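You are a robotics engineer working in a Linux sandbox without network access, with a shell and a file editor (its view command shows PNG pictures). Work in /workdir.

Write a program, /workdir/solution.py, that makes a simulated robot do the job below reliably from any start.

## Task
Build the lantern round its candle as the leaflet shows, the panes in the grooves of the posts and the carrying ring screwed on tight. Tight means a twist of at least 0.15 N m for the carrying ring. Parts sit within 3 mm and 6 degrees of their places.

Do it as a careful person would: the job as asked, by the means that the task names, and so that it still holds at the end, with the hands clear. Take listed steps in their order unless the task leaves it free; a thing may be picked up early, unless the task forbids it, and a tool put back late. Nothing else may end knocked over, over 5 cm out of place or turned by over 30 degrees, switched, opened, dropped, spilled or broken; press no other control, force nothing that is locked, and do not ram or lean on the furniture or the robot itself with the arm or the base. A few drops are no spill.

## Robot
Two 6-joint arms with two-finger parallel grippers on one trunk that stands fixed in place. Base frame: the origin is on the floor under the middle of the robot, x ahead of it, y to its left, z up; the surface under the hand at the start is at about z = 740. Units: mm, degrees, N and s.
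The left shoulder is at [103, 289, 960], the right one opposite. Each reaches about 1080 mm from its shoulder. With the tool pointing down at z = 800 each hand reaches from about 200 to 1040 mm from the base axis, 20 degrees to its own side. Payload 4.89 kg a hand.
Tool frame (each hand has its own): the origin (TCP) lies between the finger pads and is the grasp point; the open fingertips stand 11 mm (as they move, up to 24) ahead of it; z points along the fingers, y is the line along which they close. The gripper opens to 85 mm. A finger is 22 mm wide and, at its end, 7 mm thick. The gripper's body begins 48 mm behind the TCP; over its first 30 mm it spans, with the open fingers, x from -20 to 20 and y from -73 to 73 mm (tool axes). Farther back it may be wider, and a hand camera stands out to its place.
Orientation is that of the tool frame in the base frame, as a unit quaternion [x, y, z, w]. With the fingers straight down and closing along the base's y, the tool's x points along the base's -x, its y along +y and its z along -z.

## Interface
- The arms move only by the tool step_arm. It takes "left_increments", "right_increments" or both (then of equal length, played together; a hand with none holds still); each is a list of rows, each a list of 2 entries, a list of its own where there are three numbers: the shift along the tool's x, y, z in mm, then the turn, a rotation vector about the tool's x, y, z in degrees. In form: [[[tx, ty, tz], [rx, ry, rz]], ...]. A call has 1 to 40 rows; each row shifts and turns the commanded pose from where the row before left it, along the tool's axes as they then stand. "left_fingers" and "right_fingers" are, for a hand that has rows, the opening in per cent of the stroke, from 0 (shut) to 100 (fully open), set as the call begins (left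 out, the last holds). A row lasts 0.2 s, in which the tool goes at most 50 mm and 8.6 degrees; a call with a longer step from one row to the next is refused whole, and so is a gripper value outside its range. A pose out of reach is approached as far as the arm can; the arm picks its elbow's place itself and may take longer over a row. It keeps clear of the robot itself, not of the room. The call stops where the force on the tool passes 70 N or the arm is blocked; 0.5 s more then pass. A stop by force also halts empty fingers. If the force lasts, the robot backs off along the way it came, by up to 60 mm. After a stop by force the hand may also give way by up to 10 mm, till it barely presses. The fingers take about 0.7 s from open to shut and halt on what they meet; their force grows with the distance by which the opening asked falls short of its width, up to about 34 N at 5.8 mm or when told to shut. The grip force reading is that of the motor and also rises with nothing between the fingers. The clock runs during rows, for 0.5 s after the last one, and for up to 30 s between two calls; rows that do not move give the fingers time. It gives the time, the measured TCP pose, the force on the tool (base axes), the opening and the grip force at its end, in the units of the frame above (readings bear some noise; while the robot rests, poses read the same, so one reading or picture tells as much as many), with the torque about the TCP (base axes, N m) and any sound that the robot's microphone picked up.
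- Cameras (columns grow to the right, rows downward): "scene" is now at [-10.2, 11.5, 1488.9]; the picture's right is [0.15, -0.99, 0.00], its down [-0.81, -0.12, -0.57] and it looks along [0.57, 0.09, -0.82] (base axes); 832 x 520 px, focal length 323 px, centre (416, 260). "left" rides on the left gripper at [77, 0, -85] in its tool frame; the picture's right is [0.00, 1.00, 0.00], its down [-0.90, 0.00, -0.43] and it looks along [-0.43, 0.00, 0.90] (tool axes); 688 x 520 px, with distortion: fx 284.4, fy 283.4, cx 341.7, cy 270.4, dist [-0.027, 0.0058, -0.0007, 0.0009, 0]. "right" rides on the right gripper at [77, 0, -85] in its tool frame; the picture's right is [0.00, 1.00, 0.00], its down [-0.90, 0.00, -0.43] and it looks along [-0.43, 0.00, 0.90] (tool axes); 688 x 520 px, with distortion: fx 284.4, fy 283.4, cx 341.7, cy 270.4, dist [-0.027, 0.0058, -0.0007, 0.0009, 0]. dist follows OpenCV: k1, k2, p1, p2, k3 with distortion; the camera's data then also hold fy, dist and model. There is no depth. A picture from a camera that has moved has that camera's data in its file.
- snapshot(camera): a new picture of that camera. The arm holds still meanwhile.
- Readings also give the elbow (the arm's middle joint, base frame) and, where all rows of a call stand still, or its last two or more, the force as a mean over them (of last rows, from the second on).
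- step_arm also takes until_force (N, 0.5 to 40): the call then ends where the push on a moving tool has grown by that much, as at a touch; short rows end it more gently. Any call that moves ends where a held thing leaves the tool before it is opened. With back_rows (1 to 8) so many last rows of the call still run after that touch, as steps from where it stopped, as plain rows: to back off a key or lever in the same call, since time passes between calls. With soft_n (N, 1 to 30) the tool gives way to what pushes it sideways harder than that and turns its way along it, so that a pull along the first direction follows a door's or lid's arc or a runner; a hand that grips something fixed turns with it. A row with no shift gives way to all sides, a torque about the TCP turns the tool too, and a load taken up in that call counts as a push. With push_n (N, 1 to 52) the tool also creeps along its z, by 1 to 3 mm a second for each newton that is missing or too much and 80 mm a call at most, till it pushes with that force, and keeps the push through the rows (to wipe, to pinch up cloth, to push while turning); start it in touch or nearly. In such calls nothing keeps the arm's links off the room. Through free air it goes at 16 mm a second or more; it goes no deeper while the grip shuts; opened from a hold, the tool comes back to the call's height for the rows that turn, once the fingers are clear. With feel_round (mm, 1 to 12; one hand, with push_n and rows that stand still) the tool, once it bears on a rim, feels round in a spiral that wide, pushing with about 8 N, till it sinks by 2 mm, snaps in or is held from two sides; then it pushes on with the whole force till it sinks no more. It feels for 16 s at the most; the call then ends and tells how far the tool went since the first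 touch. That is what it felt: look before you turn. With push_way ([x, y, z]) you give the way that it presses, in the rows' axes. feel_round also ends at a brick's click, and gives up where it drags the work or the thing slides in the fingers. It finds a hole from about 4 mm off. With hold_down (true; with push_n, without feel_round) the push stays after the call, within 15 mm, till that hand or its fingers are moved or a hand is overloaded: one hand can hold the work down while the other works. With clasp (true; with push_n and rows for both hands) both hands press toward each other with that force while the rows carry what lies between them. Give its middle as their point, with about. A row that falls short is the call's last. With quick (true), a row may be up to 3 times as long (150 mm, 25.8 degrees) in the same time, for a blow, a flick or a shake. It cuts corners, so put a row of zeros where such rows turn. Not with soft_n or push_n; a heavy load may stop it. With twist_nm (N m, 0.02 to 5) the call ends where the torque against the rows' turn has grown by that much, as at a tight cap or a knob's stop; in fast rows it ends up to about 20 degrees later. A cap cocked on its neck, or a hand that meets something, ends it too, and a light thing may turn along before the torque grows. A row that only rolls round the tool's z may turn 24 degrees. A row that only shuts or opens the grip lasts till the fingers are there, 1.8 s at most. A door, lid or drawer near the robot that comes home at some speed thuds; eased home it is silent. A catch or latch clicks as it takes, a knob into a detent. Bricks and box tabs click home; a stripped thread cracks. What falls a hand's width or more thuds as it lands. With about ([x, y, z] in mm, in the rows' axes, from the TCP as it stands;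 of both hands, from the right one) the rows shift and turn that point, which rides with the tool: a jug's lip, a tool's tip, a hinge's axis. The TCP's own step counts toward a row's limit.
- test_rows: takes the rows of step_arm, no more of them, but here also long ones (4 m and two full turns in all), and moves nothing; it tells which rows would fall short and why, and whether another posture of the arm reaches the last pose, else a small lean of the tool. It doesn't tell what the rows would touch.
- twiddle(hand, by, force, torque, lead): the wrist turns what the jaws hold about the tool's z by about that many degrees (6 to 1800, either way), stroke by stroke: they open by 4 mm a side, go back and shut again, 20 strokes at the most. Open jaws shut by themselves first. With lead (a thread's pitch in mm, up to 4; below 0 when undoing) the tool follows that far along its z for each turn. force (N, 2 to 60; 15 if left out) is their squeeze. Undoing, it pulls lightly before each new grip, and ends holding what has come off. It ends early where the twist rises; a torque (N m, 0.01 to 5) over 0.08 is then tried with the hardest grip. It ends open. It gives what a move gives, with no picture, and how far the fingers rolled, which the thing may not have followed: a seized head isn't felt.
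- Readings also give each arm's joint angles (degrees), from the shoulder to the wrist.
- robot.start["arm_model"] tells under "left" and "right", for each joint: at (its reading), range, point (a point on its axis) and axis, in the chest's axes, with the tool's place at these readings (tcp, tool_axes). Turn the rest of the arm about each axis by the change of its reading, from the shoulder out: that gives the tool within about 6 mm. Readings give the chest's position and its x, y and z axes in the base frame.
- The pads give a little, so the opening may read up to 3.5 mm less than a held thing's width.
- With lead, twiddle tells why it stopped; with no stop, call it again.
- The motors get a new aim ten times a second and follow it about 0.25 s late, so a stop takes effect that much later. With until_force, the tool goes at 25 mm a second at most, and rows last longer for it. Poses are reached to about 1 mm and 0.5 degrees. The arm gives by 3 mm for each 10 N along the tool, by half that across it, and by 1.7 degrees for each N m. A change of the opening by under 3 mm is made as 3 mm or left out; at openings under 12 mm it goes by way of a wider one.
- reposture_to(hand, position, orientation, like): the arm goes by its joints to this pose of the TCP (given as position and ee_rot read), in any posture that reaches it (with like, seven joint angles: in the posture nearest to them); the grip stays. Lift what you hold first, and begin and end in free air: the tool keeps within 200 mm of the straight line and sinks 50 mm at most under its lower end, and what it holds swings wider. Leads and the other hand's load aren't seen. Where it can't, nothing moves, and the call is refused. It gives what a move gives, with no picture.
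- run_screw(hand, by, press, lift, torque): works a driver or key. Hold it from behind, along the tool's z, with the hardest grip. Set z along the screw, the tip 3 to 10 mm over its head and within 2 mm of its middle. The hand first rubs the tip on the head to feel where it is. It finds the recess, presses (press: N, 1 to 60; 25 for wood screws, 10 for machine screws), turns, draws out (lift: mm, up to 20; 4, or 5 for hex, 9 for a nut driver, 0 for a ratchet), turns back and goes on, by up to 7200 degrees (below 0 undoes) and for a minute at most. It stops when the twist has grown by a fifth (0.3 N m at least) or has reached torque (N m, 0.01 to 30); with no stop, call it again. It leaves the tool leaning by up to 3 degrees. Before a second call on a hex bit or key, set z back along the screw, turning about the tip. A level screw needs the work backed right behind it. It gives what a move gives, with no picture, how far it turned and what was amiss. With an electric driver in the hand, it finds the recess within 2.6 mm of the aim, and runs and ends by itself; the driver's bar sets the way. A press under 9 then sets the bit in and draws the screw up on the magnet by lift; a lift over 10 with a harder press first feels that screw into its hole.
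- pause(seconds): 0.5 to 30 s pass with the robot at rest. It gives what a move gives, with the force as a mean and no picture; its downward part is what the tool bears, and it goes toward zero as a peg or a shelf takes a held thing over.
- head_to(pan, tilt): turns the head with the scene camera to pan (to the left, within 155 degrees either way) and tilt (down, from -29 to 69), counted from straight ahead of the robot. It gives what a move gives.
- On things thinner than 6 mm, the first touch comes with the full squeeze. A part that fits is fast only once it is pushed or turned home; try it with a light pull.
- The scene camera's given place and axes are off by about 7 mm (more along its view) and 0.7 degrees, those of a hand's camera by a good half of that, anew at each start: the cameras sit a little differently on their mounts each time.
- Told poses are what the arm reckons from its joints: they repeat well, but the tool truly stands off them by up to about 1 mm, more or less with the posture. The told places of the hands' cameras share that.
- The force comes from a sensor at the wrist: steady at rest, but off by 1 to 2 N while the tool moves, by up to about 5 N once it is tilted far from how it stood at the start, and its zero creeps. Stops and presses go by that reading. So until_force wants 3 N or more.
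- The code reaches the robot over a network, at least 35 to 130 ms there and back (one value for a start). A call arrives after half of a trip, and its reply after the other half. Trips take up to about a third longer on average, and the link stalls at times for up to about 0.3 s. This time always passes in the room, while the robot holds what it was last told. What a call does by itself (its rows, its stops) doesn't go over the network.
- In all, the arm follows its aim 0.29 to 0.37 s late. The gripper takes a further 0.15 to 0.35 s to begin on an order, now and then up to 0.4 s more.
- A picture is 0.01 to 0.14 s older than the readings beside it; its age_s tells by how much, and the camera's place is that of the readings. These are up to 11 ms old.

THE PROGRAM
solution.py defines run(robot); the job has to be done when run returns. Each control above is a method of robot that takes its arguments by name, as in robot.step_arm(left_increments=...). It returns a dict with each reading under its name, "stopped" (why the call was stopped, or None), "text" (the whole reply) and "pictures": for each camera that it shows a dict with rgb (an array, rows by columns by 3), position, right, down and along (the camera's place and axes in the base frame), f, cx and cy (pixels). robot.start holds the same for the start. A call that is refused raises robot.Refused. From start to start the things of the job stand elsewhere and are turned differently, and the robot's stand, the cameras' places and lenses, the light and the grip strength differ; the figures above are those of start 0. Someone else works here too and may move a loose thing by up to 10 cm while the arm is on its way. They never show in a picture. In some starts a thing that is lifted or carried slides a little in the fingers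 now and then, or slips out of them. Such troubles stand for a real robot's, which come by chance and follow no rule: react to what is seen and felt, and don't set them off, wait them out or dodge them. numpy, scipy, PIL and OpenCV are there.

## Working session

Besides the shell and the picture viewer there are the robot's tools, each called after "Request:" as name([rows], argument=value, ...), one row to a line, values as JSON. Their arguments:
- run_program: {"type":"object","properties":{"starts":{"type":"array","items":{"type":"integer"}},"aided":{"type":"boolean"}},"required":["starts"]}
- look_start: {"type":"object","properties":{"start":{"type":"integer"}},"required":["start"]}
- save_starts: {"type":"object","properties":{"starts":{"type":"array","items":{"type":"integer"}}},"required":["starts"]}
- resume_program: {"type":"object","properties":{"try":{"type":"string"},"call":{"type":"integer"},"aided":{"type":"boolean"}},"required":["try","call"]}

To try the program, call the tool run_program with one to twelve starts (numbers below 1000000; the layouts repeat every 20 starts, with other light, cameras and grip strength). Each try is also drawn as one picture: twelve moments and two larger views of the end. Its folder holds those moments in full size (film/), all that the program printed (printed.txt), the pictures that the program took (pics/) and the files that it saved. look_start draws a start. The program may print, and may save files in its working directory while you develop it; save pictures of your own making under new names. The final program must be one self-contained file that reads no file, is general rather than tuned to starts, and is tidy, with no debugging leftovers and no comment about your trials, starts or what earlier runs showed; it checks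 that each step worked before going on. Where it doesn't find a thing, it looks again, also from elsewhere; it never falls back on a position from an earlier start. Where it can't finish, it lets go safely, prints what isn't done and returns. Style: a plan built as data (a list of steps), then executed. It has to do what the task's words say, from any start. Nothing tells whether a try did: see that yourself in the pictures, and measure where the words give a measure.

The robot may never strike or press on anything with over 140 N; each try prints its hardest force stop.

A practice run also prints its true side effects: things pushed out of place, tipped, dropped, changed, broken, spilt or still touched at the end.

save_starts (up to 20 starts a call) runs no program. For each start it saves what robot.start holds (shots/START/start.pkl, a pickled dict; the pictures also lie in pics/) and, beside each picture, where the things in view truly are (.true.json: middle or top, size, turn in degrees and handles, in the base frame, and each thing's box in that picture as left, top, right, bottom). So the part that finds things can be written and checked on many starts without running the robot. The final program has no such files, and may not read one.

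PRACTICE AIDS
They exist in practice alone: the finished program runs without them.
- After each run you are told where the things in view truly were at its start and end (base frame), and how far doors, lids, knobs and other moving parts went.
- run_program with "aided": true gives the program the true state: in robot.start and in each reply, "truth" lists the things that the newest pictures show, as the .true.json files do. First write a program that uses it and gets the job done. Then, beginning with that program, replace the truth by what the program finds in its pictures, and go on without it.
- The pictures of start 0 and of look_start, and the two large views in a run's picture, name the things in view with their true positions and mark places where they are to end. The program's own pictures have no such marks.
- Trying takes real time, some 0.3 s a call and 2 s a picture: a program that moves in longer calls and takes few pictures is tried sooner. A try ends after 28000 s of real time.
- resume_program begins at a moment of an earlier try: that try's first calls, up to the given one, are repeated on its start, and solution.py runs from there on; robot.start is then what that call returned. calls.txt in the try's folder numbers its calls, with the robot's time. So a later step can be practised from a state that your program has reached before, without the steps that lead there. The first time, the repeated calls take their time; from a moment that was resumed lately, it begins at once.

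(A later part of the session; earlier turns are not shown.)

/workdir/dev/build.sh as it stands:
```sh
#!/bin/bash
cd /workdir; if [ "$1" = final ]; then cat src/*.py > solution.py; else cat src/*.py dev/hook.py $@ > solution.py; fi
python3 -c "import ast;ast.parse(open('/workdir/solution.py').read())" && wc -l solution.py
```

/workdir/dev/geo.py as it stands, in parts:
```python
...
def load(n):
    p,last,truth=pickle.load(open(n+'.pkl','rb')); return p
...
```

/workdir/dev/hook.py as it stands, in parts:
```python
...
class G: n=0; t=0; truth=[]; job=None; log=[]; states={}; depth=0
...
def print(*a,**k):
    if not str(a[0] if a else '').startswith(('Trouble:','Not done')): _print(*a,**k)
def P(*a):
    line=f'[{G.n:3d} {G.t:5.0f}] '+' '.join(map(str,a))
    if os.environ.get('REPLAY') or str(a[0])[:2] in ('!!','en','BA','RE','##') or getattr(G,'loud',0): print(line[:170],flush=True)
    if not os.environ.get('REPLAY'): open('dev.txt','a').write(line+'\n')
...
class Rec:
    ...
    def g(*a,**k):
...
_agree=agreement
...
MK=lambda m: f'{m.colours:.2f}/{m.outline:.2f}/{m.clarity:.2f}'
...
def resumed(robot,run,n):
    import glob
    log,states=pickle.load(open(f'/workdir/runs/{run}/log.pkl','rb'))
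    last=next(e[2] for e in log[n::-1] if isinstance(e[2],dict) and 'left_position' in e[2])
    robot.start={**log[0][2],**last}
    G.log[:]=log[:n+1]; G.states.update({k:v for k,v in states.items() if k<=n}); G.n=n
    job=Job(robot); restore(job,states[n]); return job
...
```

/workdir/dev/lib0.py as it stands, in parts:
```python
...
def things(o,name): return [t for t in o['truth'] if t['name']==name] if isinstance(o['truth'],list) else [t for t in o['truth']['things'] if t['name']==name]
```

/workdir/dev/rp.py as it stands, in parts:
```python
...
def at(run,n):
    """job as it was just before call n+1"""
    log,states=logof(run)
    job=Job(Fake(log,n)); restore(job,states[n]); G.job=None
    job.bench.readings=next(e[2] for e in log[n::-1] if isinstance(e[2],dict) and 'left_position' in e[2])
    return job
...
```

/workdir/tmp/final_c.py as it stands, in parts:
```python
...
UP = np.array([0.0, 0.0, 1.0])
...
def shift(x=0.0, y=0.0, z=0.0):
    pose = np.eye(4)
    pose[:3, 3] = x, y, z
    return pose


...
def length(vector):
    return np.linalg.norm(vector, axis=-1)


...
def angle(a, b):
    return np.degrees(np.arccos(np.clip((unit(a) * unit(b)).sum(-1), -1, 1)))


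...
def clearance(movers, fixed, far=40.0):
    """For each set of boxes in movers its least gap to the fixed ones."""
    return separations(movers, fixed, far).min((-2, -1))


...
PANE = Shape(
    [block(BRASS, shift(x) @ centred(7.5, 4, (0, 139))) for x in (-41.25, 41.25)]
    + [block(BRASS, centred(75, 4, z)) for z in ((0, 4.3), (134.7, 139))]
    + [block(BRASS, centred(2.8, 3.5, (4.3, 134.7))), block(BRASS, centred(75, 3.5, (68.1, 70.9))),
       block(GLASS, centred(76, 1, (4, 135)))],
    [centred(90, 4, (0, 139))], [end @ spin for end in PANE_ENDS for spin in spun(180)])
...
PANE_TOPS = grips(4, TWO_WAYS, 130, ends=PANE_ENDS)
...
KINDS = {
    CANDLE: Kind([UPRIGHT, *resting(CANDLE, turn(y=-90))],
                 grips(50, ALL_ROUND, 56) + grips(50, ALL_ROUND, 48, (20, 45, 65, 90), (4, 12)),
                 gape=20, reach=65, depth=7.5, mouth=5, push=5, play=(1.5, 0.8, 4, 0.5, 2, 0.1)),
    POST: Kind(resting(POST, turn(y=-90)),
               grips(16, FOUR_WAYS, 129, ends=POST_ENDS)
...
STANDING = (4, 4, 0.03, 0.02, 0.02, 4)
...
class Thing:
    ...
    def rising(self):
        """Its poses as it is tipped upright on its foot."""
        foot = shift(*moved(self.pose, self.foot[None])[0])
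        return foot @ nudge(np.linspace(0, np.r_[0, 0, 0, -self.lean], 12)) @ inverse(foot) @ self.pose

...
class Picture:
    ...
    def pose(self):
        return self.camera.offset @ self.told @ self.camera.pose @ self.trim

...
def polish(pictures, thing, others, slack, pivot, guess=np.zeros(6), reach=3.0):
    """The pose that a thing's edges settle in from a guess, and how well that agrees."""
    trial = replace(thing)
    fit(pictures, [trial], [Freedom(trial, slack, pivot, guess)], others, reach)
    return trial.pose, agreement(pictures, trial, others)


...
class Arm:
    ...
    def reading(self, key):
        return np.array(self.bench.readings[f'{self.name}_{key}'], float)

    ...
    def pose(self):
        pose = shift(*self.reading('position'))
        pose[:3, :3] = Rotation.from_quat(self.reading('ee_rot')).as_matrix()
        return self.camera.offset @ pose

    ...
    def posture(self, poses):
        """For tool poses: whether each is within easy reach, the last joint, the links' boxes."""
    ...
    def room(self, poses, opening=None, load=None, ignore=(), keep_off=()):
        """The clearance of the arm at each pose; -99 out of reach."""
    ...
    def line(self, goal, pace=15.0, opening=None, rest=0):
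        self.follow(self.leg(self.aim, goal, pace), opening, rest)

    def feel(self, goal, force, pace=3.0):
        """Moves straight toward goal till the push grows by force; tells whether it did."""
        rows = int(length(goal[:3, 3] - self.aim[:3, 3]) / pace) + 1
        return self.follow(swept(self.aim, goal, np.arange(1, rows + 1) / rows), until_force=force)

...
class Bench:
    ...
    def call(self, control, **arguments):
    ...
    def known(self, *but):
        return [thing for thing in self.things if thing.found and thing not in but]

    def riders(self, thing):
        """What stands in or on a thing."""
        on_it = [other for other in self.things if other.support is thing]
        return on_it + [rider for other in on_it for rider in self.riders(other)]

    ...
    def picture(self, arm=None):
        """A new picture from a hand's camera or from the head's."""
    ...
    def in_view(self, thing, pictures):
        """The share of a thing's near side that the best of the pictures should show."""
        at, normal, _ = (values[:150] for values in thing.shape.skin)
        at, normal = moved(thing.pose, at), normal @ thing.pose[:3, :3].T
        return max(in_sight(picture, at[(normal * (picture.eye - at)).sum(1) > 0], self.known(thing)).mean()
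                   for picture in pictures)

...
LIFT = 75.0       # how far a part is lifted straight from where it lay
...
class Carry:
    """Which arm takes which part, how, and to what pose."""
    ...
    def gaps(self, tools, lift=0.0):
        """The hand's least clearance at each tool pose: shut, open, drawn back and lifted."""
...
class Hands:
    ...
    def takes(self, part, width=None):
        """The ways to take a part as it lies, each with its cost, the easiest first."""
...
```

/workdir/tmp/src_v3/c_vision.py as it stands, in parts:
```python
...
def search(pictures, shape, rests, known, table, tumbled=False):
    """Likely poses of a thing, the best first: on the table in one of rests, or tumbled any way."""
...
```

View /workdir/tmp/t1.png

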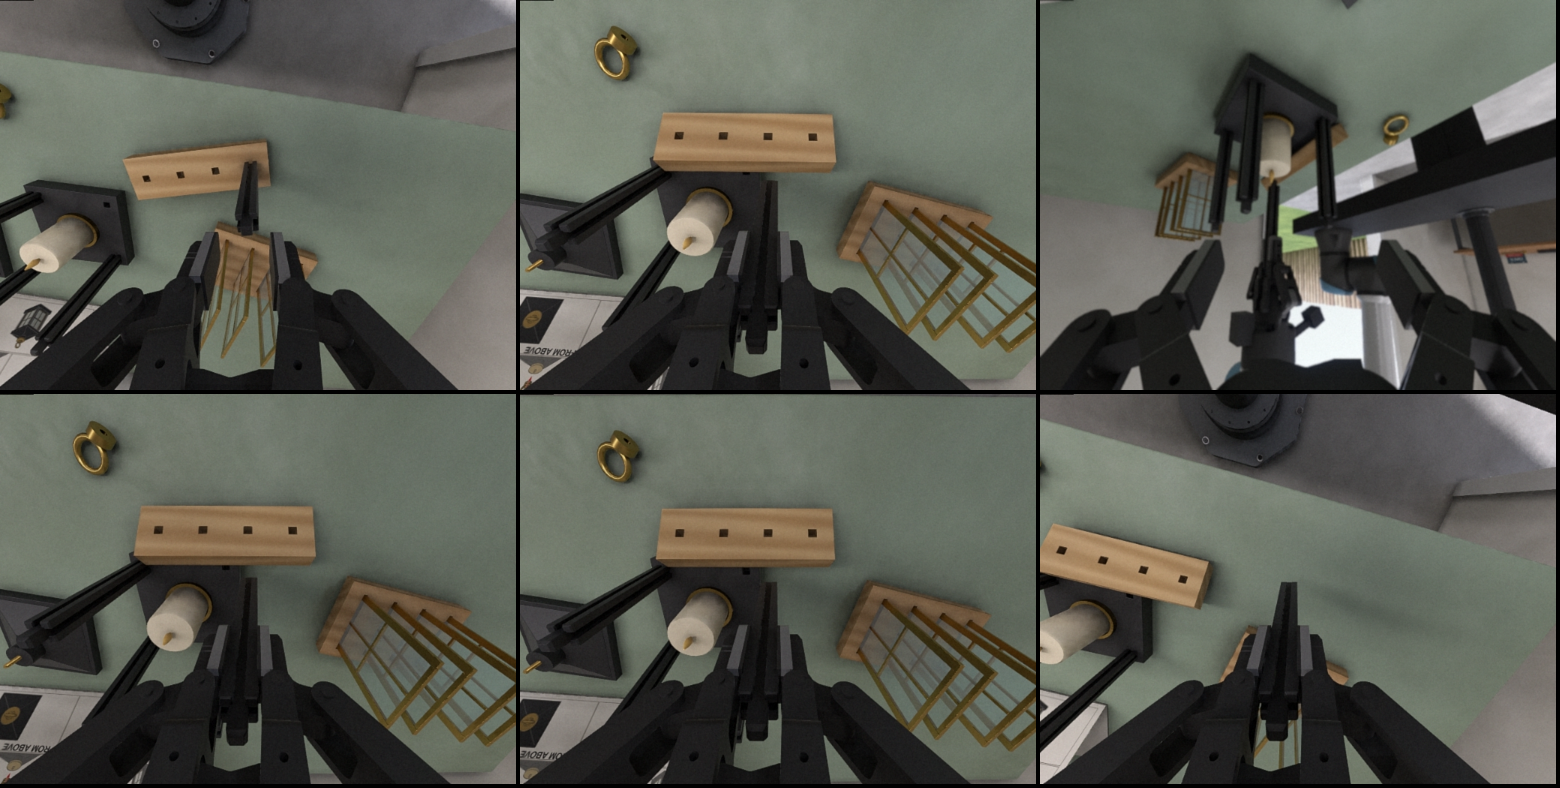

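```bash
cd /workdir; cat > tmp/t1.py <<'E'
import pickle,glob,re,numpy as np,collections
out=collections.defaultdict(list)
for d in sorted(glob.glob('/workdir/runs/0[345]*/log.pkl')):
    run=d.split('/')[-2]
    if run[:3]<'038' or run[:3] in('050','051','052','053'): continue
    log,_=pickle.load(open(d,'rb')); L=open(d.replace('log.pkl','dev.txt')).read().split('\n')
    take=None; sight=None
    for l in L:
        m=re.search(r'take (\w+) (\w+) cost (\d+) tool tilt (\d+)',l)
        if m: take=m.groups()
        if '] sight' in l: sight=l
        if '] held' in l and take and take[1] in('post','pane') and take[2]=='0' and int(take[3])<8:
            n=int(l[1:].split()[0]); a=take[0]
            F=lambda k: log[k][2][a+'_wrist_force'][2]; Z=lambda k: log[k][2][a+'_position'][2]
            try:
                k=n+1
                while Z(k)-Z(n)<50 and k<n+3: k+=1
                if Z(k)-Z(n)<60 or Z(n)>900: continue
                r=n-2
                while 'snapshot'==log[r][0]: r-=1
                out[take[1]].append((F(k)-F(r),F(n-1)-F(r),F(n)-F(r),run,n,log[k][2][a+'_opening']))
            except Exception as e: pass
for k,v in out.items():
    v.sort(); x=np.array([e[0] for e in v]); print(k,len(v),np.percentile(x,[0,1,5,25,50,75,95,100]).round(2)); 
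    for e in v[:6]: print('  ',np.round(e[:3],1),e[3:])
E
python3 tmp/t1.py
```

```text
post 202 [-3.4 -2.7 -2.  -1.6 -1.3 -1.  -0.6 -0.1]
   [-3.4  0.4  0.5] ('056_start164', 183, 16.0)
   [-2.9 -1.2 -0.8] ('056_start166', 109, 16.0)
   [-2.7 -1.2 -1.2] ('048_start115', 88, 16.1)
   [-2.4  0.8  0.8] ('056_start167', 66, 16.0)
   [-2.2 -0.2  0. ] ('043_start83', 109, 15.8)
   [-2.2 -0.2 -0.2] ('056_start163', 64, 16.1)
pane 182 [-2.2 -2.2 -2.  -1.6 -1.3 -1.1 -0.7 -0.3]
   [-2.2 -0.4 -0.8] ('056_start163', 291, 4.1)
   [-2.2 -0.2 -0.5] ('048_start112', 193, 4.1)
   [-2.2  0.  -0.6] ('056_start166', 363, 4.0)
   [-2.2  0.   0. ] ('043_start81', 151, 4.0)
   [-2.1 -0.4 -0.7] ('054_start144', 309, 4.0)
   [-2.1 -0.3 -0.3] ('048_start120', 227, 4.0)
```

```bash
cd /workdir; cat > tmp/x.py <<'E'
G.loud=1
def dev_run(robot):
    job=resumed(robot,'056_start164',183); b=job.bench; arm=b.arms[0]; holder=b.things[1]; low=arm.aim
    def tell(tag):
        P(tag,'raw',arm.reading('wrist_force'),np.round(arm.reading('moment')*100))
        b.call('pause',seconds=1.0); P(tag,'rest',arm.reading('wrist_force'),np.round(arm.reading('moment')*100), [(t['centre'],t['tilt']) for t in G.truth if t['name']=='post holder'])
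        p=b.picture(arm); P(tag,b.in_view(holder,[p]),MK(_agree([p],holder,b.known(holder))),MK(polish([p],holder,b.known(holder),STANDING,holder.pivot)[1]),[(t['centre'],t['tilt']) for t in G.truth if t['name']=='post holder'])
    for k in range(3):
        arm.line(shift(z=LIFT)@low,8.0); tell('up')
        arm.line(shift(z=30)@low,8.0); P(arm.feel(low,6)); tell('down')
E
dev/build.sh tmp/x.py
```

```text
2250 solution.py
```

Request:
resume_program(try="056_start164", call=183, aided=true)

```text
start 164: the program ran to its end; ended at 489 s after 21 calls; force stops 0; side effects: lantern post0 is still touched; picture: runs/057_start164/film.png
truly, at the start (base frame, mm): battery candle middle [432.0, -359.0, 784.0], turned -48.0 degrees; corner post middle [403.0, 303.0, 838.0], turned -76.0 degrees; corner post middle [415.0, 256.0, 838.0], turned -76.0 degrees; corner post middle [427.0, 210.0, 838.0], turned -76.0 degrees; corner post middle [439.0, 163.0, 838.0], turned -76.0 degrees; framed pane middle [605.0, 395.0, 818.0], turned -14.0 degrees; framed pane middle [595.0, 358.0, 818.0], turned -14.0 degrees; framed pane middle [583.0, 309.0, 818.0], turned -14.0 degrees; framed pane middle [574.0, 272.0, 818.0], turned -14.0 degrees; lantern roof middle [609.0, -184.0, 778.0], turned 170.0 degrees; vent hood middle [443.0, -232.0, 745.0], turned 56.0 degrees; carrying ring middle [368.0, -39.0, 748.0], turned 39.0 degrees; leaflet middle [833.0, -190.0, 873.0], turned -94.0 degrees; pane holder middle [589.0, 333.0, 752.0], turned -104.0 degrees; post holder middle [421.0, 233.0, 754.0], turned -76.0 degrees; lantern base middle [540.0, 50.0, 757.0], turned -90.0 degrees
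truly, at the end (base frame, mm): battery candle middle [539.0, 49.0, 811.0], turned -40.0 degrees; corner post middle [405.0, 302.0, 851.0], turned -84.0 degrees; corner post middle [590.0, 99.0, 836.0], turned 0.0 degrees; corner post middle [490.0, 0.0, 836.0], turned 0.0 degrees; corner post middle [590.0, -1.0, 836.0], turned 0.0 degrees; framed pane middle [605.0, 395.0, 818.0], turned -14.0 degrees; framed pane middle [595.0, 358.0, 818.0], turned -14.0 degrees; framed pane middle [583.0, 309.0, 818.0], turned -14.0 degrees; framed pane middle [574.0, 272.0, 818.0], turned -14.0 degrees; lantern roof middle [609.0, -184.0, 778.0], turned 170.0 degrees; vent hood middle [443.0, -232.0, 745.0], turned 56.0 degrees; carrying ring middle [368.0, -39.0, 748.0], turned 39.0 degrees; post holder middle [410.0, 239.0, 754.0], turned -84.0 degrees; pane holder middle [589.0, 333.0, 752.0], turned -104.0 degrees; lantern base middle [540.0, 50.0, 757.0], turned -90.0 degrees; leaflet middle [833.0, -190.0, 873.0], turned -94.0 degrees
[184   459] up raw [-0.3  0.6 -3.5] [ 7. -2.  1.]
[185   461] up rest [-0.4  0.6 -3.5] [ 6. -3.  1.] [([412.0, 237.0, 807.0], 16)]
[186   461] up 0.9861111111111112 0.84/0.18/0.08 0.87/0.25/0.11 [([412.0, 237.0, 807.0], 16)]
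[188   466] feel touch z 897.4 left 11.7 F [0.  1.3 0.1]
[188   466] True
[188   466] down raw [0.  1.3 0.1] [-15.  -2.   3.]
[189   467] down rest [ 0.   1.4 -0.2] [-16.   2.   4.] [([410.0, 239.0, 754.0], 0)]
[190   467] down 0.9583333333333334 0.75/0.14/0.07 0.79/0.28/0.19 [([410.0, 239.0, 754.0], 0)]
[191   470] up raw [-0.3  0.9 -1.3] [-10.  -2.   0.]
[192   472] up rest [-0.2  0.6 -1.4] [-6.  0.  1.] [([410.0, 239.0, 754.0], 0)]
[193   472] up 0.9861111111111112 0.75/0.19/0.08 0.81/0.35/0.22 [([410.0, 239.0, 754.0], 0)]
[195   477] feel touch z 897.3 left 11.6 F [-0.6  0.9  0.7]
[195   477] True
[195   477] down raw [-0.6  0.9  0.7] [-10.  -6.   0.]
[196   478] down rest [-0.6  1.  -0.1] [-9. -7.  0.] [([410.0, 239.0, 754.0], 0)]
[197   478] down 0.9583333333333334 0.74/0.15/0.08 0.79/0.29/0.20 [([410.0, 239.0, 754.0], 0)]
[198   481] up raw [-0.6  1.1 -1.2] [-14.  -7.   0.]
[199   483] up rest [-0.7  1.3 -1.5] [-16.  -8.   0.] [([410.0, 239.0, 754.0], 0)]
[200   483] up 0.9861111111111112 0.75/0.18/0.08 0.83/0.38/0.25 [([410.0, 239.0, 754.0], 0)]
[202   488] feel touch z 897.3 left 11.6 F [-0.1  1.   0.4]
[202   488] True
[202   488] down raw [-0.1  1.   0.4] [-16.   0.   4.]
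[203   489] down rest [-0.2  1.2 -0.1] [-16.  -1.   4.] [([410.0, 239.0, 754.0], 0)]
[204   489] down 0.9583333333333334 0.74/0.17/0.08 0.75/0.21/0.12 [([410.0, 239.0, 754.0], 0)]
[204   489] end; placed 4 real 32 cpu 3
```

```bash
cd /workdir; cp tmp/final_c.py solution.py; sed -i 's/out\[take\[1\]\].append((F(k)-F(r),/out[take[1]].append((F(k)-F(n),F(k),/' tmp/t1.py; python3 tmp/t1.py; cat > tmp/t3.py <<'E'
exec(open('/workdir/dev/rp.py').read())
for run,n in (('056_start167',189),('056_start168',167)):
    j=at(run,n); b=j.bench; h=j.hands
    part=next(t for t in b.things if t.shape is PANE and not t.support)
    print(run,part.middle,part.lean,[ (r.middle,length(r.lean).round(1),clearance(r.boxes,part.boxes).round(1)) for r in b.riders(b.things[2])])
    T=h.takes(part); print(len(T))
    for c,k in T[:6]: print(round(c),k.arm.name,k.grip.cost,k.rim,angle((part.pose@k.grip.pose)[:3,2],-UP).round())
    for arm in b.arms:
      for grip in PANE_TOPS:
        tools=part.rising@grip.pose
        if tools[-1,2,2]<0:
            carry=Carry(arm,part,grip)
            print(arm.name,'end gap',carry.gaps(tools[-1:],LIFT), 'rims',[arm.room(tools@shift(z=-rim),carry.opening,ignore=[part,arm.other]).min().round(1) for rim in (18,24,30,34)], arm.posture(tools[[0,-1]])[:2])
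      G_=[g for g in KINDS[PANE].grips if (part.pose@g.pose)[2,2]<0.3]
      tools=part.pose@np.array([g.pose for g in G_]); gaps=Carry(arm,part,G_[0]).gaps(tools,LIFT); print(arm.name,np.sort(gaps)[::-1][:10],(gaps>-99).sum(),len(gaps))
E
python3 tmp/t3.py
```

```text
post 202 [-3.9  -3.2  -2.4  -1.88 -1.55 -1.3  -0.9  -0.3 ]
   [-3.9 -3.6  0.4] (0.5, '056_start164', 183, 16.0)
   [-3.2 -1.8  1. ] (1.4, '048_start112', 85, 16.0)
   [-3.2 -1.7  0.8] (0.8, '056_start167', 66, 16.0)
   [-2.7 -1.4  0.8] (1.5, '048_start116', 108, 15.8)
   [-2.6 -2.3  0.7] (1.2, '054_start143', 67, 16.0)
   [-2.5 -1.8  0.4] (0.6, '054_start138', 129, 16.1)
pane 182 [-3.8  -2.66 -2.3  -1.8  -1.5  -1.2  -0.8   0.  ]
   [-3.8 -1.2  0.2] (2.0, '056_start168', 152, 4.0)
   [-2.9 -1.7  1. ] (1.3, '048_start116', 151, 4.0)
   [-2.6 -2.1  0.3] (0.6, '043_start72', 220, 4.1)
   [-2.6 -2.1  1.2] (1.4, '056_start166', 288, 4.0)
   [-2.6 -1.4  0.6] (0.7999999999999999, '038_start106', 151, 3.9)
   [-2.5 -2.5  0.4] (0.5, '056_start163', 198, 4.1)
056_start167 [675.7 226.4 825.2] [-17.9   5.6   0. ] [(array([684.5, 253.8, 817.9]), np.float64(4.9), np.float64(8.7)), (array([696.1, 289.8, 818.2]), np.float64(0.0), np.float64(40.0)), (array([709.1, 331.8, 818.2]), np.float64(0.0), np.float64(40.0))]
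0
left end gap [24.7] rims [np.float64(-3.6), np.float64(-3.6), np.float64(-3.6), np.float64(0.2)] (array([ True,  True]), array([21. ,  9.6]))
left end gap [-99.] rims [np.float64(-99.0), np.float64(-99.0), np.float64(-99.0), np.float64(-99.0)] (array([ True, False]), array([-159. , -170.4]))
left [-0.8 -1.5 -1.7 -1.7 -1.7 -1.7 -2.  -2.2 -2.7 -2.7] 125 272
right end gap [-99.] rims [np.float64(-99.0), np.float64(-99.0), np.float64(-99.0), np.float64(-99.0)] (array([False,  True]), array([59.5, 54. ]))
right end gap [-99.] rims [np.float64(-99.0), np.float64(-99.0), np.float64(-99.0), np.float64(-99.0)] (array([False,  True]), array([-120.5, -126. ]))
right [-0.8 -0.8 -1.5 -1.5 -2.  -2.  -2.2 -3.  -3.  -3. ] 30 272
056_start168 [743.2 207.9 825.7] [-14.8 -11.1   0. ] [(array([726.4, 231.8, 818.3]), np.float64(5.0), np.float64(9.6)), (array([703.4, 262.9, 818.5]), np.float64(0.0), np.float64(40.0)), (array([676.5, 297.8, 818.5]), np.float64(0.0), np.float64(40.0))]
0
left end gap [25.1] rims [np.float64(-2.6), np.float64(-2.6), np.float64(-2.6), np.float64(0.5)] (array([ True,  True]), array([-39.9, -46. ]))
left end gap [25.1] rims [np.float64(-2.6), np.float64(-2.6), np.float64(-2.6), np.float64(0.5)] (array([ True,  True]), array([140.1, 134. ]))
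left [-0.5 -0.7 -1.3 -1.3 -1.9 -1.9 -2.4 -2.4 -2.4 -2.4] 173 272
right end gap [-99.] rims [np.float64(-99.0), np.float64(-99.0), np.float64(-99.0), np.float64(-99.0)] (array([False, False]), array([ 2.1, -5.4]))
right end gap [-99.] rims [np.float64(-99.0), np.float64(-99.0), np.float64(-99.0), np.float64(-99.0)] (array([False, False]), array([-177.9,  174.6]))
right [-1.3 -2.4 -2.5 -2.6 -2.6 -2.8 -2.8 -2.9 -4.7 -4.7] 87 272
```

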